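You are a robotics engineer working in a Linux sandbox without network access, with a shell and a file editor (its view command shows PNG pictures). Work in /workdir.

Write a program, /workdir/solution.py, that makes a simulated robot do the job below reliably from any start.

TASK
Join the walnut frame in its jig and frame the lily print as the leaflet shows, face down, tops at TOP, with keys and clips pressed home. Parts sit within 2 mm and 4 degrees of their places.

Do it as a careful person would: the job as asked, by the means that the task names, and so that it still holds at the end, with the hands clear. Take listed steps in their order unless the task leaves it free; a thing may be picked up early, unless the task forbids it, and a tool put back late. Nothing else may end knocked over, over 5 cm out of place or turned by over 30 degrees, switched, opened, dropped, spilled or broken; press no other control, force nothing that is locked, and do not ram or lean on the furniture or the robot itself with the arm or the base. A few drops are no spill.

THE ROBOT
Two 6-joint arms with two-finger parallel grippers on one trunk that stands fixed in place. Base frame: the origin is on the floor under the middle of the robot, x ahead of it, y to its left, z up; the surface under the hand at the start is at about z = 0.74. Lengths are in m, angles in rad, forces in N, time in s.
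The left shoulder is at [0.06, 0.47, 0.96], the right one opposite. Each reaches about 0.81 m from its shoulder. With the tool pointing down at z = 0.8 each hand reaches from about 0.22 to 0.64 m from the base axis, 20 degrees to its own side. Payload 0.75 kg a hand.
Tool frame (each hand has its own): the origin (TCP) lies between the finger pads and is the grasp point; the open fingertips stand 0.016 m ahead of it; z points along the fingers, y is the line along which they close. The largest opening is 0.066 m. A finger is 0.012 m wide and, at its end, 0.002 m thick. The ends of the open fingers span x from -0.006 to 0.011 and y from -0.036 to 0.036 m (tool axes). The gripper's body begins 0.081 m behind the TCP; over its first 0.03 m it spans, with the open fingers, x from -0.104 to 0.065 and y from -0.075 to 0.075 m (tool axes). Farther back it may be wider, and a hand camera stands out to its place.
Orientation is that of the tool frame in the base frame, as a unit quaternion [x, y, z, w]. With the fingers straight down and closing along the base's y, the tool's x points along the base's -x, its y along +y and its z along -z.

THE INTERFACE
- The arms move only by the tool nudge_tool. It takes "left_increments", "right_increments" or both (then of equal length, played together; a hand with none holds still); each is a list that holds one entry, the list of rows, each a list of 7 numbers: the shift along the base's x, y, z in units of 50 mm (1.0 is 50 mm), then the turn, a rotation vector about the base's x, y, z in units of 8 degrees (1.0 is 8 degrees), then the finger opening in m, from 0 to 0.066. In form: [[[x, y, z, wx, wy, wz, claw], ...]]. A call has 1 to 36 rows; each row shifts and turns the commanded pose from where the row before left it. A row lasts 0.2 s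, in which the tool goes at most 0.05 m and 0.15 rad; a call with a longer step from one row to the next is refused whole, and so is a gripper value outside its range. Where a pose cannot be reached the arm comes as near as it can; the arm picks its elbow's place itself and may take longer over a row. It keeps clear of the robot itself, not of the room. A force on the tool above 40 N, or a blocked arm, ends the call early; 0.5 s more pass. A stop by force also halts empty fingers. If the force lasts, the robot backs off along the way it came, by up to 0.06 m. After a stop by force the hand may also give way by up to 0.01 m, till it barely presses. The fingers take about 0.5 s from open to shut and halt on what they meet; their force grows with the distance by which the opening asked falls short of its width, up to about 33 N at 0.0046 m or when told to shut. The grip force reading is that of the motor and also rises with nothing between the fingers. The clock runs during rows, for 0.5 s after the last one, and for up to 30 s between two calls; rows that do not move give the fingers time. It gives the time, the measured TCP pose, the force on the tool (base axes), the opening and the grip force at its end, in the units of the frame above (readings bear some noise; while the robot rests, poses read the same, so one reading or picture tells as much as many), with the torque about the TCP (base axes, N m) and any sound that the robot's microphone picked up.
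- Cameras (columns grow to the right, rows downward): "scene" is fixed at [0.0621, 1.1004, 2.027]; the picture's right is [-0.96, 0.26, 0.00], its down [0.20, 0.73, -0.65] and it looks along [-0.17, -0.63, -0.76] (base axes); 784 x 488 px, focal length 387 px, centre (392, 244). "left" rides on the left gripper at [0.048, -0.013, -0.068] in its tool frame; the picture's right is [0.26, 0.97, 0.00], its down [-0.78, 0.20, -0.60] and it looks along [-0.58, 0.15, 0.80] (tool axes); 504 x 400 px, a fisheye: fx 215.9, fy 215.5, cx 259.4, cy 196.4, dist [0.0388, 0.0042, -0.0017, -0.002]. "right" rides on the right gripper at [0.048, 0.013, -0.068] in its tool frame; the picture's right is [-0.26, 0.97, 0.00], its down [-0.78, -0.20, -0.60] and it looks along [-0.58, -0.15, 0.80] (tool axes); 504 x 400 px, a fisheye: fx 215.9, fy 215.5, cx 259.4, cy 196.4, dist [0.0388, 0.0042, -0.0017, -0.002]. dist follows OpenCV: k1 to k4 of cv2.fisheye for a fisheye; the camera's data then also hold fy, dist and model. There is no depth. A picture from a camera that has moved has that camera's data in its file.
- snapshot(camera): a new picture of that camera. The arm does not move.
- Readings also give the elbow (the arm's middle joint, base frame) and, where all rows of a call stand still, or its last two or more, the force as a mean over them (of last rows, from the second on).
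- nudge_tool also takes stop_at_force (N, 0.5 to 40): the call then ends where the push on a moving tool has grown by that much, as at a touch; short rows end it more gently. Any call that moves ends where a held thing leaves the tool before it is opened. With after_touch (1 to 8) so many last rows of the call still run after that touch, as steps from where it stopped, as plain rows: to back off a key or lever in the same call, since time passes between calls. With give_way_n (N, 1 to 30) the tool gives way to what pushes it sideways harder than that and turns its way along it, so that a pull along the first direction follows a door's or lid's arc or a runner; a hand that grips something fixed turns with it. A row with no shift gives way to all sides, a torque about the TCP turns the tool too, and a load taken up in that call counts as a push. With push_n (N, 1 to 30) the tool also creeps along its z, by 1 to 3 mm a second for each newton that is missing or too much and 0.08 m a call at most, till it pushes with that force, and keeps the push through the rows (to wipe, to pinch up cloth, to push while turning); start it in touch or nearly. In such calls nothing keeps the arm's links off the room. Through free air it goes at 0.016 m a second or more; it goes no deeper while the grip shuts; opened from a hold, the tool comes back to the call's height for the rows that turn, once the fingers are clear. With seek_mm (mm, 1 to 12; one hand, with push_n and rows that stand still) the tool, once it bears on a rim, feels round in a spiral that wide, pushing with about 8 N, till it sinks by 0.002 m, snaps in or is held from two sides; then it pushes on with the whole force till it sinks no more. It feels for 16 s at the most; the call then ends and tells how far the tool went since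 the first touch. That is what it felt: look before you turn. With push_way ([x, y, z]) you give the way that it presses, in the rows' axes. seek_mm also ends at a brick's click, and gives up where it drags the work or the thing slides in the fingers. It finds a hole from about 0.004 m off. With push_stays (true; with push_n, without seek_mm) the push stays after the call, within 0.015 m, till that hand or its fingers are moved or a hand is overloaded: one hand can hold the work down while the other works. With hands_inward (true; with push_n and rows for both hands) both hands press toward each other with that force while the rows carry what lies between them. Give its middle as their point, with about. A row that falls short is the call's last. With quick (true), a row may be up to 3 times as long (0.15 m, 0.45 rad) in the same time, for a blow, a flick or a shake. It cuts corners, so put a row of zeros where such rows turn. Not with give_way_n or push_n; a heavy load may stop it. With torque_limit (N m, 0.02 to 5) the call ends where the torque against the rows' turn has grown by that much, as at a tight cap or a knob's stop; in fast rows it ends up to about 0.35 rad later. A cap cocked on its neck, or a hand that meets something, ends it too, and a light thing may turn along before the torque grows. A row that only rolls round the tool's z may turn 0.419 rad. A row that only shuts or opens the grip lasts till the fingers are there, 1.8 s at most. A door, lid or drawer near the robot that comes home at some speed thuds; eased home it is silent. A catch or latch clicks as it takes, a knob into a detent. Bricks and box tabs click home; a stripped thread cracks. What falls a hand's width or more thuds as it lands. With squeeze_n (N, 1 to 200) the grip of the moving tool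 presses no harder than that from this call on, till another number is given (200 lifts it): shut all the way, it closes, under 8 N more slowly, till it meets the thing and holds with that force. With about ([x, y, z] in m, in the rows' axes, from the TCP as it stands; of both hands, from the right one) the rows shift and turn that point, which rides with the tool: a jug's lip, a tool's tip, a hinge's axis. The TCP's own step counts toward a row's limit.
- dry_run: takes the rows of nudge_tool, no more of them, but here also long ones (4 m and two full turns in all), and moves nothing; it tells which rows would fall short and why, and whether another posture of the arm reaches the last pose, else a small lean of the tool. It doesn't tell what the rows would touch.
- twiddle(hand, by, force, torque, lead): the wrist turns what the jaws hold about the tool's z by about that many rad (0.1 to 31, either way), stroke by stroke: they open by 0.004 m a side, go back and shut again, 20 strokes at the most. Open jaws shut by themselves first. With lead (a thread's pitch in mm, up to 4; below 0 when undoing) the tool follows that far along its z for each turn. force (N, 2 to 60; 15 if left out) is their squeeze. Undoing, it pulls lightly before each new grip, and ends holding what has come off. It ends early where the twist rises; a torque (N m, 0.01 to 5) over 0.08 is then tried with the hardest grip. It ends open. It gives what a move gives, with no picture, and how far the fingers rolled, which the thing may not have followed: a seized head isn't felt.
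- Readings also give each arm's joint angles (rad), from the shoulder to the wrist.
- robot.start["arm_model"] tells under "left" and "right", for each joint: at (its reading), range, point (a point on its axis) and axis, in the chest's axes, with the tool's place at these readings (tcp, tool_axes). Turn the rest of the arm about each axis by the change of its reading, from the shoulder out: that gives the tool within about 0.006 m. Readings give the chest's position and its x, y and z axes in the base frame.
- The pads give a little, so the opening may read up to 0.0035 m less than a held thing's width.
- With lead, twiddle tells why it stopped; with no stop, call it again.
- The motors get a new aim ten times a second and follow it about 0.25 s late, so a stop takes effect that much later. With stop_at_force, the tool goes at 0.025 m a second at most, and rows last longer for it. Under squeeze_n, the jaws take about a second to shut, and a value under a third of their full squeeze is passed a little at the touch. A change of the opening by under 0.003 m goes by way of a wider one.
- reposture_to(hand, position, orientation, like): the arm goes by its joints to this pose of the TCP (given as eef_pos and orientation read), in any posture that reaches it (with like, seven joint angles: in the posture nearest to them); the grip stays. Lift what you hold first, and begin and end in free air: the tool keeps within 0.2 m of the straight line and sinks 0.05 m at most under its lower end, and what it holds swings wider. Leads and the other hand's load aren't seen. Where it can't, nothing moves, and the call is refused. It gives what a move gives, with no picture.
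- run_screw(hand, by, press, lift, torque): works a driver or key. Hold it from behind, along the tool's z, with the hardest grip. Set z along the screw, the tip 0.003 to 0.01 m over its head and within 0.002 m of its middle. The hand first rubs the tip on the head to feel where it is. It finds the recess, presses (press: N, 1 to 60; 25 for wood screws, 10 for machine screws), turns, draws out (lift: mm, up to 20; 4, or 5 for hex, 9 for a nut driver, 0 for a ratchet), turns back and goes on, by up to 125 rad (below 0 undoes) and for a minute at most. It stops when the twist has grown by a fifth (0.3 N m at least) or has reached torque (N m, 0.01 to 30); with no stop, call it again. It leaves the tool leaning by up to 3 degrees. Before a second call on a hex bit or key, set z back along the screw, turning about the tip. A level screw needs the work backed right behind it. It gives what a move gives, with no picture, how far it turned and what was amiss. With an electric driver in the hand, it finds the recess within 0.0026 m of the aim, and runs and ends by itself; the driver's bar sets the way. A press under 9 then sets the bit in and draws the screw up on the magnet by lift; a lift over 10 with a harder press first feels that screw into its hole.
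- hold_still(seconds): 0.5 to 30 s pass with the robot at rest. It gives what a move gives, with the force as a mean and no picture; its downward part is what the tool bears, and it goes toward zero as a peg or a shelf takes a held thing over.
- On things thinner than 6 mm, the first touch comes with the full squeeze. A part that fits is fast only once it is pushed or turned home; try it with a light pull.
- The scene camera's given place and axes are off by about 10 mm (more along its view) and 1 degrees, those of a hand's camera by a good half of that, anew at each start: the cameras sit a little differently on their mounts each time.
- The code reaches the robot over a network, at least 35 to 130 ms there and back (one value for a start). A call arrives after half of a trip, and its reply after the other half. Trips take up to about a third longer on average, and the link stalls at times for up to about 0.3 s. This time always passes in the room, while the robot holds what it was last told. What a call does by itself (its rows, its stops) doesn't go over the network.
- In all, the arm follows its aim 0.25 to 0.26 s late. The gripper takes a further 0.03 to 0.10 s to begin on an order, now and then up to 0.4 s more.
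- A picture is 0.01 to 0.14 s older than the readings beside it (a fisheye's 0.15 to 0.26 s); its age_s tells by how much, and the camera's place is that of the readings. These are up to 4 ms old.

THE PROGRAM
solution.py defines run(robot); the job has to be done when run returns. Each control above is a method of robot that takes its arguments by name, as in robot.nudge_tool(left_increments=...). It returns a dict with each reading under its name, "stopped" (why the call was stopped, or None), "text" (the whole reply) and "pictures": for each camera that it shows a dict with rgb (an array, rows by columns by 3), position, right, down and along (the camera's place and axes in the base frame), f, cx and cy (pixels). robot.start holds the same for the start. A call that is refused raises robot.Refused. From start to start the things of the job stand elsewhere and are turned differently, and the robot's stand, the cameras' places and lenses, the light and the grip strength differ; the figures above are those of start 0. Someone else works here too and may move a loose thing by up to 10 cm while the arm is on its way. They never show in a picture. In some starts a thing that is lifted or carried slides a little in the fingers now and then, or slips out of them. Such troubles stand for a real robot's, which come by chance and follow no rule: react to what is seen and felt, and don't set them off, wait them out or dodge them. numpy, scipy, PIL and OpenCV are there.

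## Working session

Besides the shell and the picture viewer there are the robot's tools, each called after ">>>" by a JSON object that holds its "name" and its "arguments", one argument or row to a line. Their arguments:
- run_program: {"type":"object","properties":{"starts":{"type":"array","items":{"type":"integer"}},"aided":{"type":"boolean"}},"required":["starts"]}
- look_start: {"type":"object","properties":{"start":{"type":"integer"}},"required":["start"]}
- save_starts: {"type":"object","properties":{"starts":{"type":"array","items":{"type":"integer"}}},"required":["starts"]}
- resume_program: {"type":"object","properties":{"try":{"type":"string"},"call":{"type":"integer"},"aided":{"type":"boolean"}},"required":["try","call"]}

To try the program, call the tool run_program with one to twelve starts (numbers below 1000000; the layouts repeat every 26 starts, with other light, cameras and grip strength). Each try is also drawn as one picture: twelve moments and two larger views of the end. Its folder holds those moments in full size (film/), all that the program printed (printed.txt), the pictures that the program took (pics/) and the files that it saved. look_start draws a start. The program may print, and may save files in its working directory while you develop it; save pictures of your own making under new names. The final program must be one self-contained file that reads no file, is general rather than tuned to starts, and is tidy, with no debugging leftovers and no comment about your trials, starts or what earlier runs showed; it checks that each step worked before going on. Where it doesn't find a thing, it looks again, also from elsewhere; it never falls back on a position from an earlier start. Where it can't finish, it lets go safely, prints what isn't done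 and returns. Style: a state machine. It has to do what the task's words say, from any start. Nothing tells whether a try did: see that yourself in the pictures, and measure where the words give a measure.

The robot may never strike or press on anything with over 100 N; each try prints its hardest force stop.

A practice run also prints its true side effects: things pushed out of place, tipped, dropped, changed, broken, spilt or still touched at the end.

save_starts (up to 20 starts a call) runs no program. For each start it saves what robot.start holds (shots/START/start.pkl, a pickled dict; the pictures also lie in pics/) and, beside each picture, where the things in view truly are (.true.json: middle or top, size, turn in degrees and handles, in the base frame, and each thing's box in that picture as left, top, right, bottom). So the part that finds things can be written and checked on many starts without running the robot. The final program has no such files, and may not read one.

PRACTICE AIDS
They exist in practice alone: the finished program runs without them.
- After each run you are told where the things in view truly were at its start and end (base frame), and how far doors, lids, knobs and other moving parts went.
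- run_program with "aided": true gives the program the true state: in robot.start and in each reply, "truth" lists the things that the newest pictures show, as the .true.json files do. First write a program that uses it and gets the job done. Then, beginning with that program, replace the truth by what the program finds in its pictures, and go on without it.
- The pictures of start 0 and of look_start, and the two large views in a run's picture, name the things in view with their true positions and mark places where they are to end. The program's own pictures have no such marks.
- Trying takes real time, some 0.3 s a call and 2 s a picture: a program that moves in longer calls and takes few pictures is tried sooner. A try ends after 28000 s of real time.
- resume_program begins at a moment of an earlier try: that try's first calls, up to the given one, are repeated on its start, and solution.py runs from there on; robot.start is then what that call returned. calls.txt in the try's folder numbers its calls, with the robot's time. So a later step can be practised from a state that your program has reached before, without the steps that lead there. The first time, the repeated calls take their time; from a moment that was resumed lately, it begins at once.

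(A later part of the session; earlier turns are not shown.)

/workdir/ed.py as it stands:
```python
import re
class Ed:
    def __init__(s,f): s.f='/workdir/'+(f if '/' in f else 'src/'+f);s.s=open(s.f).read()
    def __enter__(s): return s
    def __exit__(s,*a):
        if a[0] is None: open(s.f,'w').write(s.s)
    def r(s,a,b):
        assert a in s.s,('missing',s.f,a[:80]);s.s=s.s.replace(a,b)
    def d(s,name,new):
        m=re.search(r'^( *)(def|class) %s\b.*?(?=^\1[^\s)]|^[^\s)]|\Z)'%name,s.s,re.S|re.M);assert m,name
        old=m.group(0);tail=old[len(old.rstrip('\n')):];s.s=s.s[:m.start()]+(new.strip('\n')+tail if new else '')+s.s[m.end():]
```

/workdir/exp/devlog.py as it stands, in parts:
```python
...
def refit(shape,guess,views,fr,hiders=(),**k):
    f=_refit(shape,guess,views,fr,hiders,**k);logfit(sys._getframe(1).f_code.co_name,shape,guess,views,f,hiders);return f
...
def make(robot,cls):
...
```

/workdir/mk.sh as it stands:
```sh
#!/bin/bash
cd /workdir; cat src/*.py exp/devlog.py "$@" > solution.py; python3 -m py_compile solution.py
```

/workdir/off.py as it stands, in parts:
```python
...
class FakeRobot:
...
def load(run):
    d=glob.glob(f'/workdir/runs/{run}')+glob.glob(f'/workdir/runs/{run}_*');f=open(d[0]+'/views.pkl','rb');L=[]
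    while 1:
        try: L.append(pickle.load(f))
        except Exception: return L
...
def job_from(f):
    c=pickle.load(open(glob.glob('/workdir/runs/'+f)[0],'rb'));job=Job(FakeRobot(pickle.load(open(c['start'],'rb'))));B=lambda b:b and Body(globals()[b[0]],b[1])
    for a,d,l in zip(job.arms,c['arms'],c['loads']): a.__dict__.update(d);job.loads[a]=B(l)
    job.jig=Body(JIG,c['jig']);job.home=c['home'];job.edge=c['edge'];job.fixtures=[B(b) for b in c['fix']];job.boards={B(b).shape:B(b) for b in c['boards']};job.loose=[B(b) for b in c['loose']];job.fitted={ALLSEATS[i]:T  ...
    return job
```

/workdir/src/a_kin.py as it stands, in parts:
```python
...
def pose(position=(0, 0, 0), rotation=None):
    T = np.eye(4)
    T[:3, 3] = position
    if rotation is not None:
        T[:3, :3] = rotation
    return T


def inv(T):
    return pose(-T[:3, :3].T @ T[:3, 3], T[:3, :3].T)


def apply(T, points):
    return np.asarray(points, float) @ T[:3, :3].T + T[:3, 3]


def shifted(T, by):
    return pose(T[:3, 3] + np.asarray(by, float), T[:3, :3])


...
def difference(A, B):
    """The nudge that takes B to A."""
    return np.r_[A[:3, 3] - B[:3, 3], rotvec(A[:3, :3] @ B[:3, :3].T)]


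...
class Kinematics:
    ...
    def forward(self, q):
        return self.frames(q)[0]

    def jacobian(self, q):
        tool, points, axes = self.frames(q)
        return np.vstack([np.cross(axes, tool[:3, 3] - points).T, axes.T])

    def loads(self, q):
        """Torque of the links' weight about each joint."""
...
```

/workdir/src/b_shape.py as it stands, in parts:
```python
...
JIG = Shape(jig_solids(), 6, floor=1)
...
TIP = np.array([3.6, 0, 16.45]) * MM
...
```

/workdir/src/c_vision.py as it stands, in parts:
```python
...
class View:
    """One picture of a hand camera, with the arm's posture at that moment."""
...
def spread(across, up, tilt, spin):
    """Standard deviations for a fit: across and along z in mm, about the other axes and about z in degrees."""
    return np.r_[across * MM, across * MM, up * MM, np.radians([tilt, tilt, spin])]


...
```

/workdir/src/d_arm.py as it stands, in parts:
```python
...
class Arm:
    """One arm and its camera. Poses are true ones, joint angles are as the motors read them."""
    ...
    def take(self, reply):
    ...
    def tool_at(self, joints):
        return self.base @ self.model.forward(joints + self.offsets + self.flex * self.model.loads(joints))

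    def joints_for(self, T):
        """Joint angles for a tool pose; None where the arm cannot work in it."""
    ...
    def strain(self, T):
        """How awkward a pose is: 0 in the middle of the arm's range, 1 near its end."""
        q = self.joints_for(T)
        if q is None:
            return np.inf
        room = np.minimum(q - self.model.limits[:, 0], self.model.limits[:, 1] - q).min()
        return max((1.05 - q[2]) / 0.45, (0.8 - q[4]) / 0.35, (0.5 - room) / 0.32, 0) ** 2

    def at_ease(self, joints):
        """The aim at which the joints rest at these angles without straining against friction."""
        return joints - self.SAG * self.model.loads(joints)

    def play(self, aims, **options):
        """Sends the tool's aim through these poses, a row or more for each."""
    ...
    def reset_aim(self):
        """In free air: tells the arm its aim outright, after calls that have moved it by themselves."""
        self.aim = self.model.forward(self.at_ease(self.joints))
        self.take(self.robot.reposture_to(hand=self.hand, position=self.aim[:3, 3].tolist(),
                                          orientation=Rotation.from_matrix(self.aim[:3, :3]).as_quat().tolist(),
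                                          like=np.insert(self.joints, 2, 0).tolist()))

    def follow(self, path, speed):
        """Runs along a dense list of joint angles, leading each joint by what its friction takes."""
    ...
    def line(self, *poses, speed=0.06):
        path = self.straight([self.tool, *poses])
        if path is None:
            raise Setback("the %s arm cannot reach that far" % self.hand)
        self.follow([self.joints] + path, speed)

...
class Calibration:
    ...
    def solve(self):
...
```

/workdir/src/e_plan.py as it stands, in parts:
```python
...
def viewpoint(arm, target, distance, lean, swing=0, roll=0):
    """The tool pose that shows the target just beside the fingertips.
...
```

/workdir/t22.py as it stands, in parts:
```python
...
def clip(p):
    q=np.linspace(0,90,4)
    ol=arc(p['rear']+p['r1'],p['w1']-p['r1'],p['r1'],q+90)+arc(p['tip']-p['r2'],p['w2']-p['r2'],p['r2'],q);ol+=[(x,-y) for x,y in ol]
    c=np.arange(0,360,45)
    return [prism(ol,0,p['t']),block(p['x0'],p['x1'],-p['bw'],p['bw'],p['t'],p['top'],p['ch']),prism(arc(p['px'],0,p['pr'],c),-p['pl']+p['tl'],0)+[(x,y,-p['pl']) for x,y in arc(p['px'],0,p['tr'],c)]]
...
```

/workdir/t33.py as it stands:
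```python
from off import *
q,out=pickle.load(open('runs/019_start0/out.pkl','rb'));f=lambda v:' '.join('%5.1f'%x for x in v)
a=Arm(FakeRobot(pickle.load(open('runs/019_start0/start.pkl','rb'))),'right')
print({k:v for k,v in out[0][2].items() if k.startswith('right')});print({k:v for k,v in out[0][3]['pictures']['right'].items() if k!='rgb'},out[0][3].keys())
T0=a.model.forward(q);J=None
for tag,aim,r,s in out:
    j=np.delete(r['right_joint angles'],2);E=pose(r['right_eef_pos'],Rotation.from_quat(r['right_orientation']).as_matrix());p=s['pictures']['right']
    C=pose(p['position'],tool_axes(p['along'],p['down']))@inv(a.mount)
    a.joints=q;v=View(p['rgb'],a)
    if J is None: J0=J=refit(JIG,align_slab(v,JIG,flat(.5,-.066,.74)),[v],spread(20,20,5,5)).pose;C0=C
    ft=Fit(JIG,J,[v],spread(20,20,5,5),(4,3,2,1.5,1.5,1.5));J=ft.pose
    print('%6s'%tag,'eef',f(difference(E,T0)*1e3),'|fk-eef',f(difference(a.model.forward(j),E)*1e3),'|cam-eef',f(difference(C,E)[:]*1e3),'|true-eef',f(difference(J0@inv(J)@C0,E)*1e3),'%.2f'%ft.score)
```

```bash
cd /workdir && python3 t33.py
```

```text
{'right_eef_pos': [0.4814, -0.1207, 0.8289], 'right_orientation': [-0.334, 0.925, 0.061, 0.171], 'right_contact_force': [-9.1, -7.5, 1.7], 'right_ft_torque': [0.1, -0.24, 0.02], 'right_grip_width': 0.066, 'right_gripper_force': 0.1, 'right_joint angles': [0.693, 0.607, 0.0, 1.513, -0.003, 0.658, 0.002], 'right_elbow': [0.2308, -0.3269, 1.1703], "right joints allow a turn about the tool's z of": [2.967, -2.967]}
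{'position': array([ 0.42, -0.15,  0.87]), 'right': array([-0.43,  0.9 ,  0.09]), 'down': array([0.53, 0.17, 0.83]), 'along': array([ 0.73,  0.41, -0.54]), 'f': 215.9, 'cx': 259.4, 'cy': 196.4, 'fy': 215.5, 'dist': array([ 0.04,  0.  , -0.  , -0.  ]), 'model': 'fisheye', 'age_s': 0.196} dict_keys(['stopped', 'text', 'taken', 'truth', 'pictures'])
  ramp eef   1.4  -0.7   8.9   9.2 -13.2  -2.0 |fk-eef  -0.4  -0.2   0.2  -1.3   0.9  -0.1 |cam-eef   0.2  -1.0  -0.6   0.1  -0.3   0.5 |true-eef  -0.0  -5.2  -4.5  25.4   2.1   0.6 0.31
  ramp eef   1.5  -0.2   8.5   6.5 -16.3  -4.6 |fk-eef  -0.0   0.2  -0.5  -0.5   1.0   3.0 |cam-eef   0.4  -1.0  -0.7   1.7   0.8   1.9 |true-eef  -0.5  -4.9  -5.0  26.2  -1.5   3.3 0.28
  ramp eef   1.6  -1.1   7.7   6.7 -12.0  -2.2 |fk-eef   0.4  -0.2   0.2   0.7   0.5  -0.5 |cam-eef   0.3  -1.0  -0.7   1.8   0.8  -1.0 |true-eef  -0.2  -6.2  -4.5  42.2   0.5   4.9 0.30
  ramp eef   1.6  -0.7   8.1   7.9  -9.5  -1.7 |fk-eef   0.2  -0.1   0.2   0.7   0.3  -0.3 |cam-eef  -0.1  -1.1  -0.4   1.9  -0.2   1.1 |true-eef  -0.6  -5.5  -4.8  32.3  -2.0   2.0 0.32
  ramp eef   1.4  -0.9   8.1   8.5 -11.4  -1.8 |fk-eef  -0.8   0.2  -0.1  -1.1   1.3   2.0 |cam-eef  -0.2  -1.2  -0.5   1.1  -0.3   1.3 |true-eef  -0.1  -4.1  -3.7  16.9   6.3  -2.9 0.28
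  ramp eef   1.7  -0.1   8.3   6.2  -9.7  -4.6 |fk-eef   0.1  -0.1  -0.4   0.6  -0.9   1.6 |cam-eef   0.2  -0.8  -0.6   2.0  -1.3   1.3 |true-eef  -1.1  -3.7  -5.0  12.5  -1.9   2.9 0.31
  ramp eef   2.1   0.1   8.7  12.6  -9.9  -3.0 |fk-eef  -0.0  -0.2  -0.7  -2.0   1.1   1.3 |cam-eef   0.3  -1.0  -0.7   0.7  -1.1   1.5 |true-eef  -1.1  -2.1  -4.8  -5.2  16.6  -6.9 0.32
  ramp eef   1.1  -0.9   9.7  10.2 -14.9  -3.9 |fk-eef  -0.2  -0.1  -0.6  -1.4   2.1   1.0 |cam-eef   0.1  -1.1  -0.7   0.6   1.1   1.1 |true-eef   3.0  -3.5  -3.4  13.5  60.6 -27.7 0.33
   rep eef   0.2   0.3   7.5   4.4 -15.7   6.1 |fk-eef   0.1  -0.3   0.2   0.4  -0.5   0.7 |cam-eef   0.2  -1.2  -0.8   1.8   0.1   0.5 |true-eef   4.9  -4.6   0.9  11.9  65.5 -34.9 0.31
   rep eef   0.1   0.8   7.9  11.8 -13.0   7.4 |fk-eef  -0.2  -0.4  -0.2  -3.0   0.1   0.2 |cam-eef   0.3  -1.0  -0.7   0.0   0.3  -0.7 |true-eef   6.9  -3.8   2.3   3.2  78.6 -40.8 0.30
   rep eef   0.2   0.4   7.3   3.1 -14.1  10.0 |fk-eef   0.1  -0.0  -0.5  -0.9   0.9   0.5 |cam-eef   0.5  -1.1  -0.7   0.5   0.8   0.0 |true-eef  13.3  -2.8   4.6  10.3 116.0 -53.5 0.34
   rep eef   0.1   0.2   7.8   4.8 -11.0   6.0 |fk-eef  -0.1   0.4  -0.1   0.5   0.4  -0.9 |cam-eef   0.3  -0.8  -0.6   0.7   0.4  -0.9 |true-eef  16.3  -4.0   3.6  15.6 119.6 -56.6 0.36
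   rep eef   0.4   0.4   8.0   4.6 -15.2   3.6 |fk-eef   0.2  -0.4  -0.4  -1.9   1.2   0.5 |cam-eef   0.3  -0.9  -0.7   0.2   1.0   0.2 |true-eef  18.2  -3.1   2.6  11.3 126.0 -54.6 0.40
   rep eef  -0.3   0.5   7.7   4.0 -13.4   3.7 |fk-eef  -0.1   0.0   0.3  -0.4  -0.0  -0.4 |cam-eef   0.5  -0.8  -0.6   1.1  -0.3  -0.9 |true-eef  19.7  -2.0   3.5   4.4 127.9 -59.0 0.38
   rep eef   0.1   0.2   7.7   9.5 -18.0   6.6 |fk-eef   0.5  -0.3   0.5  -1.0  -0.3  -0.8 |cam-eef   0.3  -1.3  -0.6   0.0   0.2  -0.3 |true-eef  23.2  -0.7   5.2 -16.7 170.4 -81.8 0.39
   rep eef   0.1   0.3   8.1   7.9 -18.6   4.4 |fk-eef   0.2   0.0   0.1   0.8   0.5   1.4 |cam-eef   0.1  -1.2  -0.9   1.4   0.6   1.0 |true-eef  27.2  -2.0   2.4  -5.6 182.7 -84.7 0.40
 small eef   0.0   0.1   6.7   9.3 -15.6   2.3 |fk-eef  -0.2  -0.1  -0.7  -2.6   1.0   1.6 |cam-eef   0.4  -1.0  -0.7  -0.5  -0.3   0.7 |true-eef  31.7  -0.6  -0.8  -6.2 188.2 -66.9 0.29
 small eef  -0.8   1.7   6.4  10.7  -8.9   5.2 |fk-eef   0.3   0.2   0.4   1.8   0.3   0.7 |cam-eef   0.0  -1.3  -0.6   2.0   1.7   0.2 |true-eef  30.3   0.2  -0.6  -7.9 183.8 -87.2 0.44
 small eef  -0.7   1.7   6.4  11.9  -6.3   5.6 |fk-eef  -0.0   0.0   0.2  -0.7  -0.7   0.2 |cam-eef   0.1  -1.3  -0.6   1.0  -0.6  -0.7 |true-eef  29.9   1.8   0.2 -17.3 185.2 -90.2 0.46
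 small eef  -0.6   1.8   6.2  11.9  -6.3   5.6 |fk-eef   0.1  -0.6  -0.1  -1.3   0.1  -0.7 |cam-eef   0.1  -1.3  -0.6   0.9  -0.4  -0.8 |true-eef  30.0   1.9   0.3 -18.2 185.7 -90.0 0.45
 small eef  -0.5   1.8   6.0  11.9  -6.3   5.6 |fk-eef  -0.1   0.0   0.4  -0.7  -0.7   0.2 |cam-eef   0.1  -1.3  -0.6   0.7  -0.2  -0.8 |true-eef  29.8   2.0   0.4 -19.1 185.6 -89.7 0.44
 small eef  -0.4   1.7   5.9  11.9  -6.3   5.6 |fk-eef  -0.4  -0.0  -0.6  -1.9   0.9   0.3 |cam-eef   0.3  -1.0  -0.6   0.4  -0.4  -0.4 |true-eef  29.6   2.1   0.2 -18.8 185.1 -89.6 0.42
 small eef  -0.3   0.6   5.6   6.3  -3.1  -6.4 |fk-eef  -0.2   0.2   0.4  -0.1   1.0   1.9 |cam-eef   0.4  -0.9  -0.6   0.6   1.0   1.8 |true-eef  29.6   2.8   0.7 -20.2 186.4 -87.4 0.44
 small eef  -0.2   0.7   5.7   6.3  -3.1  -6.4 |fk-eef   0.0   0.4  -0.2  -0.1   1.0   1.9 |cam-eef   0.4  -1.0  -0.6   0.5   0.9   1.9 |true-eef  29.8   2.6   0.6 -22.1 187.3 -88.2 0.43
 small eef  -0.4   0.9   5.3   6.3  -3.1  -6.4 |fk-eef   0.2   0.2   0.2  -0.1   1.0   1.9 |cam-eef   0.4  -1.0  -0.6   0.1   1.5   1.6 |true-eef  29.5   1.5   0.0 -14.8 186.6 -88.5 0.42
 small eef  -1.1   1.4   3.7   3.1  -0.0  -6.5 |fk-eef   0.1   0.1   0.2   0.9   0.1   1.3 |cam-eef   0.2  -0.9  -0.4   2.2   0.1   1.6 |true-eef  29.4   1.7   0.5 -14.0 183.8 -89.2 0.47
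 small eef  -1.0   1.5   3.8   4.9   0.6  -6.2 |fk-eef   0.3   0.2   0.4  -0.3  -1.4   1.0 |cam-eef   0.2  -0.9  -0.4   0.4  -0.9   1.4 |true-eef  29.4   2.0   0.6 -16.7 183.1 -87.9 0.47
 small eef  -1.0   1.7   3.8   4.9   0.6  -6.2 |fk-eef   0.1   0.2   0.4   1.0  -0.3  -0.1 |cam-eef   0.2  -1.0  -0.4   1.1  -0.6   1.1 |true-eef  29.4   2.1   0.7 -17.6 183.3 -88.1 0.47
 small eef  -1.0   1.8   3.8   6.8   1.3  -5.8 |fk-eef   0.1   0.1   0.4  -0.8  -0.9  -0.4 |cam-eef   0.2  -1.0  -0.4  -0.7  -1.3   0.7 |true-eef  29.5   2.1   0.7 -19.6 182.7 -88.7 0.48
 small eef  -1.0   1.8   3.4   4.3   2.5  -6.1 |fk-eef  -0.4  -0.3  -0.4  -0.9   0.9  -0.2 |cam-eef   0.2  -1.0  -0.4   1.5  -2.1   0.9 |true-eef  29.5   1.8   0.7 -15.1 181.9 -89.9 0.46
 small eef  -1.4   2.1   3.2   4.3   2.5  -6.1 |fk-eef  -0.0  -0.6  -0.2  -0.9   0.9  -0.2 |cam-eef   0.2  -0.7  -0.7   1.5  -1.0   0.7 |true-eef  30.0   1.6   0.8 -15.7 182.1 -88.4 0.46
 small eef  -1.9   3.0   2.8   4.3   2.5  -6.1 |fk-eef  -0.6   0.4  -0.3  -0.6   1.2   2.9 |cam-eef   0.1  -0.9  -0.4   1.6  -1.0   1.7 |true-eef  29.3   1.7   0.7 -14.8 181.5 -89.0 0.48
 small eef  -1.9   3.1   2.8   4.3   2.5  -6.1 |fk-eef  -0.3   0.6  -0.1   0.7  -0.4   2.9 |cam-eef   0.1  -0.9  -0.4   1.5  -1.0   1.7 |true-eef  29.4   1.7   0.7 -14.5 181.4 -88.6 0.50
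 small eef  -2.9   4.0   1.9  10.3   8.9  -4.5 |fk-eef  -0.8   0.4  -0.6  -3.3   2.9   1.6 |cam-eef   0.2  -0.9  -0.5  -1.4   1.0   0.8 |true-eef  31.7   1.7   0.2 -17.8 187.6 -92.7 0.43
 small eef  -2.7   4.1   2.0  10.3   8.9  -4.5 |fk-eef  -0.4   0.7  -0.0  -2.0   1.3   1.6 |cam-eef   0.1  -0.9  -0.6  -1.2   0.9   0.7 |true-eef  32.0   1.8   0.1 -17.3 188.7 -94.3 0.45
 small eef  -2.7   4.2   2.0  10.3   8.9  -4.5 |fk-eef  -0.4   0.6  -0.0  -2.0   1.3   1.6 |cam-eef   0.1  -0.9  -0.6  -1.2   0.9   0.7 |true-eef  31.9   1.9   0.2 -18.0 188.4 -93.0 0.46
 small eef  -2.7   4.2   1.6   7.8  10.1  -4.7 |fk-eef  -0.4   0.6   0.4   0.5   0.2   1.8 |cam-eef   0.1  -0.9  -0.5   1.0   0.2   0.9 |true-eef  31.7   1.9   0.3 -15.8 186.8 -93.7 0.48
 small eef  -2.7   4.3   1.6   7.8  10.1  -4.7 |fk-eef  -0.7   0.3  -0.7  -0.8   1.7   1.8 |cam-eef   0.2  -0.9  -0.5   1.0   0.2   0.9 |true-eef  31.5   1.9   0.3 -15.6 186.2 -93.3 0.46
 small eef  -2.6   4.3   1.6   7.8  10.1  -4.7 |fk-eef  -0.5   0.6  -0.4  -0.1   0.9   1.8 |cam-eef   0.1  -0.9  -0.6   1.1   0.2   1.0 |true-eef  31.5   1.9   0.2 -15.4 186.1 -92.6 0.46
 small eef  -3.7   5.6   0.9   9.2  13.0  -6.8 |fk-eef   0.0  -0.5  -0.8  -1.8   0.4   1.1 |cam-eef   0.3  -1.3  -0.6   0.1  -1.2   2.4 |true-eef  32.3   0.8   0.1 -14.4 184.0 -93.1 0.45
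 small eef  -3.7   5.7   0.8   9.2  13.0  -6.8 |fk-eef   0.0  -0.6  -0.7  -1.8   0.4   1.1 |cam-eef   0.3  -1.3  -0.5   0.2  -1.2   2.2 |true-eef  31.8   1.5   0.3 -15.9 183.3 -92.6 0.41
 small eef  -3.7   5.7   0.8   9.2  13.0  -6.8 |fk-eef   0.0  -0.6  -0.7  -1.8   0.4   1.1 |cam-eef   0.3  -1.2  -0.6   0.2  -1.3   2.2 |true-eef  31.6   1.8   0.4 -16.7 182.8 -92.5 0.40
 small eef  -3.6   5.8   0.8   9.2  13.0  -6.8 |fk-eef  -0.1  -0.7  -0.7  -1.8   0.4   1.1 |cam-eef   0.3  -1.3  -0.6   0.3  -1.3   2.3 |true-eef  31.7   1.5   0.2 -15.0 183.0 -92.6 0.39
 small eef  -4.8   6.2  -0.9   7.2  18.6  -6.4 |fk-eef   0.3  -0.1   0.3  -0.6  -0.6  -0.1 |cam-eef   0.0  -0.9  -0.8  -0.5   1.2   0.4 |true-eef  32.6   1.8   1.9 -10.6 175.3 -93.8 0.40
 small eef  -4.9   6.3  -1.1   6.4  20.8  -7.0 |fk-eef   0.3  -0.0   0.1  -1.0   0.1  -0.1 |cam-eef   0.2  -0.8  -0.6  -0.0  -0.1   0.6 |true-eef  33.9   2.5   1.2 -18.5 167.9 -87.2 0.32
 small eef  -4.9   6.4  -1.2   6.4  20.8  -7.0 |fk-eef   0.3  -0.1   0.2  -1.0   0.1  -0.1 |cam-eef   0.2  -0.9  -0.5   0.1  -0.2   0.6 |true-eef  33.8   2.8   1.4 -20.9 168.8 -88.6 0.32
```

```bash
cd /workdir && cat > t33.py <<'E'
from off import *
q,out=pickle.load(open('runs/019_start0/out.pkl','rb'));f=lambda v:' '.join('%5.1f'%x for x in v)
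a=Arm(FakeRobot(pickle.load(open('runs/019_start0/start.pkl','rb'))),'right');m0=a.mount
b=job_from('015_start0/ck_survey.pkl');c=b.right
T0=a.model.forward(q);J=None;R=[]
for tag,aim,r,s in out:
    E=pose(r['right_eef_pos'],Rotation.from_quat(r['right_orientation']).as_matrix());p=s['pictures']['right']
    c.take(r);v=View(p['rgb'],c)
    ft=refit(JIG,b.jig.pose,[v],spread(20,20,5,5))
    true=b.jig.pose@inv(ft.pose)@v.tool
    R.append(np.r_[difference(v.tool,c.tool_at(q)),difference(true,c.tool_at(q))]*1e3)
R=np.array(R);R[:,6:]-=(R[:,6:]-R[:,:6]).mean(0)
for o,r in list(zip(out,R))[4:]: print(o[0][:3],f(r[:6]),'|',f(r[6:]))
print(ft.score,(R[:,6:]-R[:,:6]).std(0))
E
python3 t33.py
```

```text
ram   1.4  -1.0   8.0   8.0 -11.7  -1.1 |   1.1  -0.9   7.8   8.4 -10.2  -1.4
ram   1.7  -0.2   8.2   6.7 -10.9  -2.8 |   1.2   0.4   7.9   7.4  -8.7  -3.6
ram   2.2   0.1   8.7  11.4 -10.1  -1.4 |   1.6   0.4   8.2  12.3  -9.5  -2.2
ram   1.1  -1.0   9.6   8.9 -14.0  -3.4 |   1.0  -0.9   9.1   8.9 -12.2  -3.7
rep   0.3   0.1   7.4   4.5 -16.5   6.7 |   2.0  -2.1   8.9   5.3 -21.2   4.4
rep   0.2   0.7   7.8   9.5 -14.3   7.4 |   2.7  -1.7   9.0   6.9 -20.9   4.5
rep   0.2   0.3   7.2   2.4 -13.6  10.5 |   1.8  -2.0   8.6   3.8 -17.7   7.5
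rep   0.1   0.1   7.7   4.8 -10.6   4.6 |   3.1  -2.7   9.3   6.6 -19.8   5.6
rep   0.4   0.3   7.9   2.8 -14.8   4.6 |   1.7  -1.6   8.8   5.0 -21.0   4.9
rep  -0.3   0.4   7.6   2.8 -13.5   2.9 |   1.5  -1.4   9.0   3.8 -18.3   3.3
rep   0.2   0.0   7.6   7.3 -18.0   5.8 |   2.5  -2.6  10.0   6.1 -23.8   5.3
rep   0.2   0.1   8.0   7.8 -18.3   5.1 |   2.1  -2.2   9.1   6.1 -20.3   2.8
sma   0.1  -0.1   6.6   6.8 -16.0   3.1 |  -0.3   0.5   6.1   7.4 -14.4   2.1
sma  -0.7   1.7   6.4  11.7  -8.0   5.6 |  -0.8   1.8   6.2  10.5  -8.7   4.7
sma  -0.6   1.7   6.4  11.4  -7.5   5.6 |  -1.0   2.0   6.2  11.9  -5.6   4.8
sma  -0.5   1.8   6.2  11.6  -7.4   5.5 |  -0.9   2.1   5.9  11.9  -5.5   4.7
sma  -0.4   1.8   6.0  11.3  -7.3   5.5 |  -0.8   2.1   5.7  11.9  -5.0   4.6
sma  -0.3   1.7   5.9  11.1  -7.2   5.3 |  -0.8   2.2   5.4  11.7  -5.1   4.6
sma  -0.3   0.6   5.6   5.7  -1.8  -4.7 |  -0.8   1.3   5.2   8.2  -0.6  -3.4
sma  -0.2   0.7   5.7   5.6  -1.6  -4.6 |  -0.6   1.2   5.3   5.9  -0.1  -4.2
sma  -0.4   0.9   5.3   5.4  -1.2  -4.2 |  -0.8   1.3   4.9   5.6   0.3  -4.9
sma  -1.1   1.4   3.7   3.4   0.6  -5.0 |  -1.5   2.2   3.6   2.3   2.5  -5.3
sma  -1.0   1.5   3.8   3.6   0.4  -4.9 |  -1.5   2.3   3.6   3.0   2.1  -4.6
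sma  -1.0   1.7   3.8   5.1   1.2  -6.1 |  -1.4   2.5   3.6   3.9   2.5  -4.9
sma  -1.0   1.8   3.8   5.2   1.1  -6.0 |  -1.4   2.6   3.7   3.4   2.5  -5.1
sma  -1.0   1.8   3.4   4.4   2.2  -5.9 |  -1.4   2.6   3.4   3.4   2.6  -4.9
sma  -1.4   2.1   3.2   4.2   2.7  -5.2 |  -1.4   2.5   3.1   4.4   2.7  -4.9
sma  -1.9   3.0   2.8   3.8   3.2  -3.9 |  -2.4   3.5   2.6   4.3   4.0  -4.1
sma  -1.9   3.1   2.8   4.4   2.3  -3.9 |  -2.4   3.6   2.5   4.5   3.8  -4.2
sma  -2.9   4.2   2.1   8.3  10.5  -3.5 |  -3.7   4.9   1.8   6.3  11.6  -2.6
sma  -2.7   4.3   2.2   8.4  10.4  -3.5 |  -3.3   4.9   1.7   8.7  11.9  -3.4
sma  -2.7   4.4   2.2   8.5  10.3  -3.4 |  -3.3   5.0   1.7   8.2  12.0  -3.6
sma  -2.7   4.4   1.8   8.2  10.6  -3.4 |  -3.3   5.2   1.5   6.9  12.5  -3.4
sma  -2.7   4.5   1.8   8.3  10.6  -3.3 |  -3.2   5.2   1.4   7.1  12.4  -3.6
sma  -2.6   4.5   1.8   8.2  10.6  -3.4 |  -3.2   5.1   1.2   8.5  12.3  -3.5
sma  -3.7   5.8   1.1   8.8  12.5  -4.4 |  -3.9   5.8   0.7   7.4  13.8  -3.6
sma  -3.6   5.9   1.0   8.9  12.4  -4.3 |  -4.1   6.2   0.5   8.8  14.3  -3.7
sma  -3.6   5.9   1.0   8.9  12.4  -4.3 |  -4.1   6.2   0.4   9.2  14.0  -3.5
sma  -3.5   6.0   1.0   9.1  12.1  -4.3 |  -4.0   6.2   0.4   9.2  14.0  -3.0
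sma  -4.8   6.5  -0.7   6.7  19.1  -5.3 |  -4.3   7.2   0.5   9.8  13.0  -4.4
sma  -4.9   6.6  -0.8   5.7  21.9  -5.5 |  -5.4   7.0  -1.3   6.3  23.0  -5.2
sma  -4.9   6.7  -0.9   5.8  21.9  -5.4 |  -5.3   7.0  -1.3   6.4  23.1  -4.7
0.7288233958666592 [0.95 1.07 0.73 1.21 2.9  1.39]
```

```bash
cd /workdir && python3 - <<'E'
from ed import *
with Ed('d_arm.py') as e:
    e.r("SAG = np.array([0, 3.1, 2.1, 8, 6, 0]) * 1e-3 ","SAG = np.array([0, 2.8, 2.1, 8, 6, 0]) * 1e-3 ")
    e.r("    FRICTION = np.array([2, 12, 7, 2.5, 2.3, 2.5]) * 1e-3    # rad by which a joint trails its aim\n",
        "    FRICTION = np.array([2, 6, 3, 2.5, 3, 2.5]) * 1e-3       # rad by which a joint trails its aim\n"
        "    BINDING = np.array([0, 1.25, 1.5, 0, 0, 0]) * 1e-3       # and so much more per N m\n")
    e.r("    def play(self, aims","    def friction(self, joints):\n        return self.FRICTION + self.BINDING * np.abs(self.model.loads(joints))\n\n    def play(self, aims")
    e.r("lead * self.FRICTION","lead * self.friction(q)")
    e.r("0.55 * self.FRICTION","0.55 * self.friction(goal)")
E
cat > exp/e11.py <<'E'
def run(robot):
    job,_=make(robot,Job);a=job.right;out=[];rng=np.random.default_rng(int(a.joints[0]*1e4));Fw=a.model.forward
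    a.reset_aim()
    for i in range(7):
        p=np.array([rng.uniform(.33,.52),rng.uniform(-.2,0),.82]);T=viewpoint(a,p,.1,rng.uniform(0,20),rng.uniform(-40,40),rng.uniform(-60,60));T[:3,3]=p
        if a.strain(T)>1: T=viewpoint(a,p,.1,25);T[:3,3]=p
        a.follow(list(np.linspace(a.joints,a.joints_for(shifted(T,.02*Z)),30)),.2);goal=a.joints_for(T);F=a.friction(goal)
        for pol in 'ABCDEFG':
            a.line(shifted(T,np.r_[rng.normal(0,.004,2),.02]));a.line(T,speed=.03);trim=np.zeros(3);E=[];gain=np.ones(6)
            for k in range(5):
                err=apply(T,TIP)-apply(a.tool,TIP);E.append(np.r_[err,goal-a.joints]*1e3)
                if k==4: break
                ease=a.at_ease(goal);s=np.clip((goal-a.joints)/.0015,-1,1);trim=np.clip(trim+.3*err,-.003,.003)
                dq=np.r_[np.linalg.solve(a.model.jacobian(a.joints)[:3,:3],err),0,0,0];e3=a.at_ease(a.joints+dq);s3=np.clip(dq/.001,-1,1)
                if pol=='A': aims=[shifted(Fw(q),trim) for q in(ease+.55*F*s,ease)]
                if pol=='B': aims=[Fw(q) for q in(ease+F*s,ease)]
                if pol=='C': aims=[Fw(q) for q in(e3+F*s3,e3)]
                if pol=='D': aims=[Fw(e3+F*s3*u) for u in(.5,.8,1,1,.5)]
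                if pol=='E': aims=[Fw(ease+F*s*u) for u in(1.2,-1,.8,-.6,.4,0)]
                if pol=='F': aims=[Fw(ease+F*s*u) for u in(.5,.8,1,1,.5)]
                if pol=='G': aims=[Fw(q) for q in(e3+.65*F*s3,e3)]
                a.play(aims)
            out.append((pol,np.array(E)))
    pickle.dump(out,open('out.pkl','wb'))
E
./mk.sh exp/e11.py; cat > t34.py <<'E'
from off import *
O=[o for f in glob.glob('runs/%s_*/out.pkl'%sys.argv[1]) for o in pickle.load(open(f,'rb'))]
E=np.array([e for p,e in O]);print('after line: mean',E[:,0].mean(0),'sd',E[:,0].std(0))
for pol in sorted({p for p,e in O}):
    E=np.array([e for p,e in O if p==pol]);xy=np.hypot(E[...,0],E[...,1]);z=abs(E[...,2])
    print(pol,len(E),'xy rms',np.sqrt((xy**2).mean(0)),'z rms',np.sqrt((z**2).mean(0)),'zmean',E[:,1:,2].mean().round(2),'ok',((xy<.6)&(z<.9))[:,1:].mean().round(2),'joint rms',np.sqrt((E[:,2:,3:]**2).mean((0,1))))
E
```

```text
(no output)
```

>>> {"name": "run_program", "arguments": {
  "starts": [0,5],
  "aided": true
}}

```text
start 0: the program ran to its end; ended at 454 s after 302 calls; force stops 0; side effects: none; picture: runs/020_start0/film.png
truly, at the start (base frame, m): mitred rail middle [0.516, -0.542, 0.752], turned -23.0 degrees; mitred rail middle [0.549, -0.291, 0.763], turned -174.0 degrees; mitred rail middle [0.515, -0.412, 0.763], turned -13.0 degrees; mitred rail middle [0.501, -0.471, 0.763], turned -13.0 degrees; acrylic pane middle [0.497, 0.249, 0.831], turned -90.0 degrees; lily pond print middle [0.56, 0.249, 0.831], turned -90.0 degrees; hardboard back middle [0.626, 0.249, 0.831], turned -90.0 degrees; dovetail key middle [0.325, 0.35, 0.748], turned 138.0 degrees; retaining clip middle [0.445, 0.31, 0.761], turned 69.0 degrees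; dovetail key middle [0.342, 0.278, 0.759], turned -57.0 degrees; retaining clip middle [0.428, 0.274, 0.761], turned -90.0 degrees; dovetail key middle [0.325, 0.229, 0.748], turned -126.0 degrees; retaining clip middle [0.428, 0.224, 0.761], turned -90.0 degrees; dovetail key middle [0.406, 0.143, 0.759], turned 131.0 degrees; retaining clip middle [0.465, 0.154, 0.758], turned -23.0 degrees; squaring jig middle [0.5, -0.066, 0.755], turned -90.0 degrees
truly, at the end (base frame, m): mitred rail middle [0.516, -0.542, 0.752], turned -23.0 degrees; mitred rail middle [0.549, -0.291, 0.763], turned -174.0 degrees; mitred rail middle [0.515, -0.412, 0.763], turned -13.0 degrees; mitred rail middle [0.501, -0.471, 0.763], turned -13.0 degrees; acrylic pane middle [0.497, 0.249, 0.831], turned -90.0 degrees; lily pond print middle [0.56, 0.249, 0.831], turned -90.0 degrees; hardboard back middle [0.626, 0.249, 0.831], turned -90.0 degrees; dovetail key middle [0.325, 0.35, 0.748], turned 138.0 degrees; retaining clip middle [0.445, 0.31, 0.761], turned 69.0 degrees; dovetail key middle [0.342, 0.278, 0.759], turned -57.0 degrees; dovetail key middle [0.325, 0.229, 0.748], turned -126.0 degrees; dovetail key middle [0.406, 0.143, 0.759], turned 131.0 degrees; retaining clip middle [0.465, 0.154, 0.758], turned -23.0 degrees; squaring jig middle [0.5, -0.066, 0.755], turned -90.0 degrees; moulding board middle [0.521, -0.383, 0.745], turned -103.0 degrees; sheet board middle [0.495, 0.249, 0.756], turned -90.0 degrees

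start 5: the program ran to its end; ended at 472 s after 302 calls; force stops 0; side effects: none; picture: runs/020_start5/film.png
truly, at the start (base frame, m): mitred rail middle [0.603, -0.262, 0.763], turned 6.0 degrees; mitred rail middle [0.609, -0.321, 0.763], turned 6.0 degrees; mitred rail middle [0.616, -0.381, 0.763], turned 6.0 degrees; mitred rail middle [0.532, -0.561, 0.752], turned -158.0 degrees; acrylic pane middle [0.547, 0.249, 0.831], turned -90.0 degrees; lily pond print middle [0.61, 0.249, 0.831], turned -90.0 degrees; hardboard back middle [0.676, 0.249, 0.831], turned -90.0 degrees; dovetail key middle [0.427, 0.396, 0.748], turned 18.0 degrees; retaining clip middle [0.518, 0.332, 0.756], turned 2.0 degrees; dovetail key middle [0.346, 0.3, 0.748], turned 134.0 degrees; retaining clip middle [0.479, 0.274, 0.761], turned -90.0 degrees; dovetail key middle [0.344, 0.224, 0.748], turned 169.0 degrees; retaining clip middle [0.479, 0.224, 0.761], turned -90.0 degrees; dovetail key middle [0.366, 0.186, 0.748], turned 111.0 degrees; retaining clip middle [0.509, 0.163, 0.758], turned 179.0 degrees; sheet board middle [0.545, 0.249, 0.756], turned -90.0 degrees
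truly, at the end (base frame, m): mitred rail middle [0.603, -0.262, 0.763], turned 6.0 degrees; mitred rail middle [0.609, -0.321, 0.763], turned 6.0 degrees; mitred rail middle [0.616, -0.381, 0.763], turned 6.0 degrees; mitred rail middle [0.532, -0.561, 0.752], turned -158.0 degrees; acrylic pane middle [0.547, 0.249, 0.831], turned -90.0 degrees; lily pond print middle [0.61, 0.249, 0.831], turned -90.0 degrees; hardboard back middle [0.676, 0.249, 0.831], turned -90.0 degrees; dovetail key middle [0.427, 0.396, 0.748], turned 18.0 degrees; retaining clip middle [0.518, 0.332, 0.756], turned 2.0 degrees; dovetail key middle [0.346, 0.3, 0.748], turned 134.0 degrees; retaining clip middle [0.479, 0.274, 0.761], turned -90.0 degrees; dovetail key middle [0.344, 0.224, 0.748], turned 169.0 degrees; retaining clip middle [0.479, 0.224, 0.761], turned -90.0 degrees; dovetail key middle [0.366, 0.186, 0.748], turned 111.0 degrees; retaining clip middle [0.509, 0.163, 0.758], turned 179.0 degrees; squaring jig middle [0.55, -0.066, 0.755], turned -90.0 degrees
```

```bash
cd /workdir && python3 t34.py 020
```

```text
after line: mean [ 0.78  0.24 -0.02 -0.74  0.62 -0.9  -0.09 -1.98 -0.5 ] sd [1.03 0.98 1.3  2.27 2.94 5.62 3.67 4.96 4.8 ]
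A 14 xy rms [1.53 1.24 1.02 1.14 0.91] z rms [1.13 1.24 1.71 1.87 1.38] zmean -0.52 ok 0.16 joint rms [1.43 3.03 3.94 3.07 5.09 3.88]
B 14 xy rms [1.42 1.3  1.29 1.05 1.07] z rms [1.41 1.33 1.32 0.79 1.01] zmean -0.39 ok 0.14 joint rms [1.79 2.17 4.07 3.39 3.83 5.26]
C 14 xy rms [1.67 1.42 1.31 1.2  1.15] z rms [1.22 1.42 1.69 1.63 2.08] zmean -0.85 ok 0.05 joint rms [ 3.24  2.95  8.15 10.05 10.48 14.44]
D 14 xy rms [1.85 1.91 1.87 1.41 1.71] z rms [1.65 2.03 1.48 1.35 1.29] zmean -0.42 ok 0.21 joint rms [ 2.61  4.05  9.95  8.97 12.24 11.47]
E 14 xy rms [1.63 1.43 1.45 1.5  1.4 ] z rms [1.53 1.08 1.13 1.18 1.2 ] zmean -0.52 ok 0.04 joint rms [2.36 2.28 4.17 3.68 4.98 5.34]
F 14 xy rms [1.56 1.29 1.44 1.28 1.14] z rms [0.89 1.11 1.71 1.1  1.25] zmean -0.33 ok 0.14 joint rms [1.88 1.35 4.6  2.4  3.89 3.37]
G 14 xy rms [1.78 1.59 1.38 1.35 1.34] z rms [1.09 1.13 1.75 1.85 1.96] zmean -1.07 ok 0.12 joint rms [ 2.96  2.91  8.31  8.2  11.21  8.81]
```

```bash
cd /workdir && python3 - <<'E'
from off import *
O=pickle.load(open('runs/020_start0/out.pkl','rb'))
for p,e in O[:28]:
    if p in 'BCG': print(p,' | '.join(' '.join('%3.0f'%x for x in e[:,j]) for j in range(3,9)))
E
grep -v "^$" runs/020_start0/log.txt | head
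```

```text
B   0   1  -0  -0  -1 |  -2  -2  -1  -0  -0 |  -0   0  -2  -2  -2 |   1  -1   6   6   8 |   3  -2   3   1   1 |  -0  -0  -9  -9  -9
C  -1  -1  -2  -3  -3 |  -1  -1  -0  -0   0 |  -3  -2  -2  -1  -2 |   6   6   8  11  11 |   1  -1   1   3   1 |  -2  -5  -7 -14 -14
G   1   2   2   2   2 |   2   2   2   3   3 |  -7  -7  -7  -7  -6 |  -1  -3  -3  -3  -3 |   3   6   6   6   5 |   7   7   7   7   5
B   1  -1  -1  -1  -0 |   5   5   4   4   4 | -12 -10 -10 -10  -9 |  -4  -2  -2  -2  -4 |  10   4   3   6   4 |   4   2   4   4   4
C   0   0   0   0   0 |   5   5   5   5   5 |  -6  -6  -5  -4  -4 |  -5  -4  -4  -4  -4 |   1   3   1   4   4 |   6   8   9   9   9
G   2   1  -1  -2  -2 |   2   3   2   3   3 |  -8  -9  -7  -9  -9 |   3   5   9  10  12 |   8  10  12  12  16 |   1  -1  -6  -8  -8
B   1   0   1   0   0 |   3   3   3   3   3 |  -8  -5  -5  -6  -7 |  -0   1  -3  -1  -1 |   3   3   3   9   5 |   2   0   2   2   2
C  -0   0   1   1   1 |   2   2   3   3   2 |  -5  -4  -4  -4  -4 |   2   3  -1  -1  -4 |   1   3   1   1  -0 |   2   2   7   9  11
G   1   2   2   2   2 |   3   3   3   3   3 |  -4  -4  -4  -3  -3 |  -2  -4  -4  -4  -4 |   1   4   4   3   3 |   6   7   7   7   7
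B   2  -1  -0  -0   0 |   2   2   2   2   2 |  -3  -3  -2  -3  -3 |  -3   4  -3  -1  -3 |   1  -1  -1   6   4 |   4  -1   1   1   2
C   2   2   2   3   3 |   8   7   5   4   5 |  -5  -2   5   2  -1 |  -5 -10  -9  -9  -9 |  -1  -1  -1  -4  -4 |   9  15  16  18  18
G   2   2   2   1   1 |   3   3   4   3   3 |  -7  -7  -3  -1  -0 |  -5  -5  -5  -5  -5 |  -1  -3  -4  -4  -3 |   8   8   8   8   8
```

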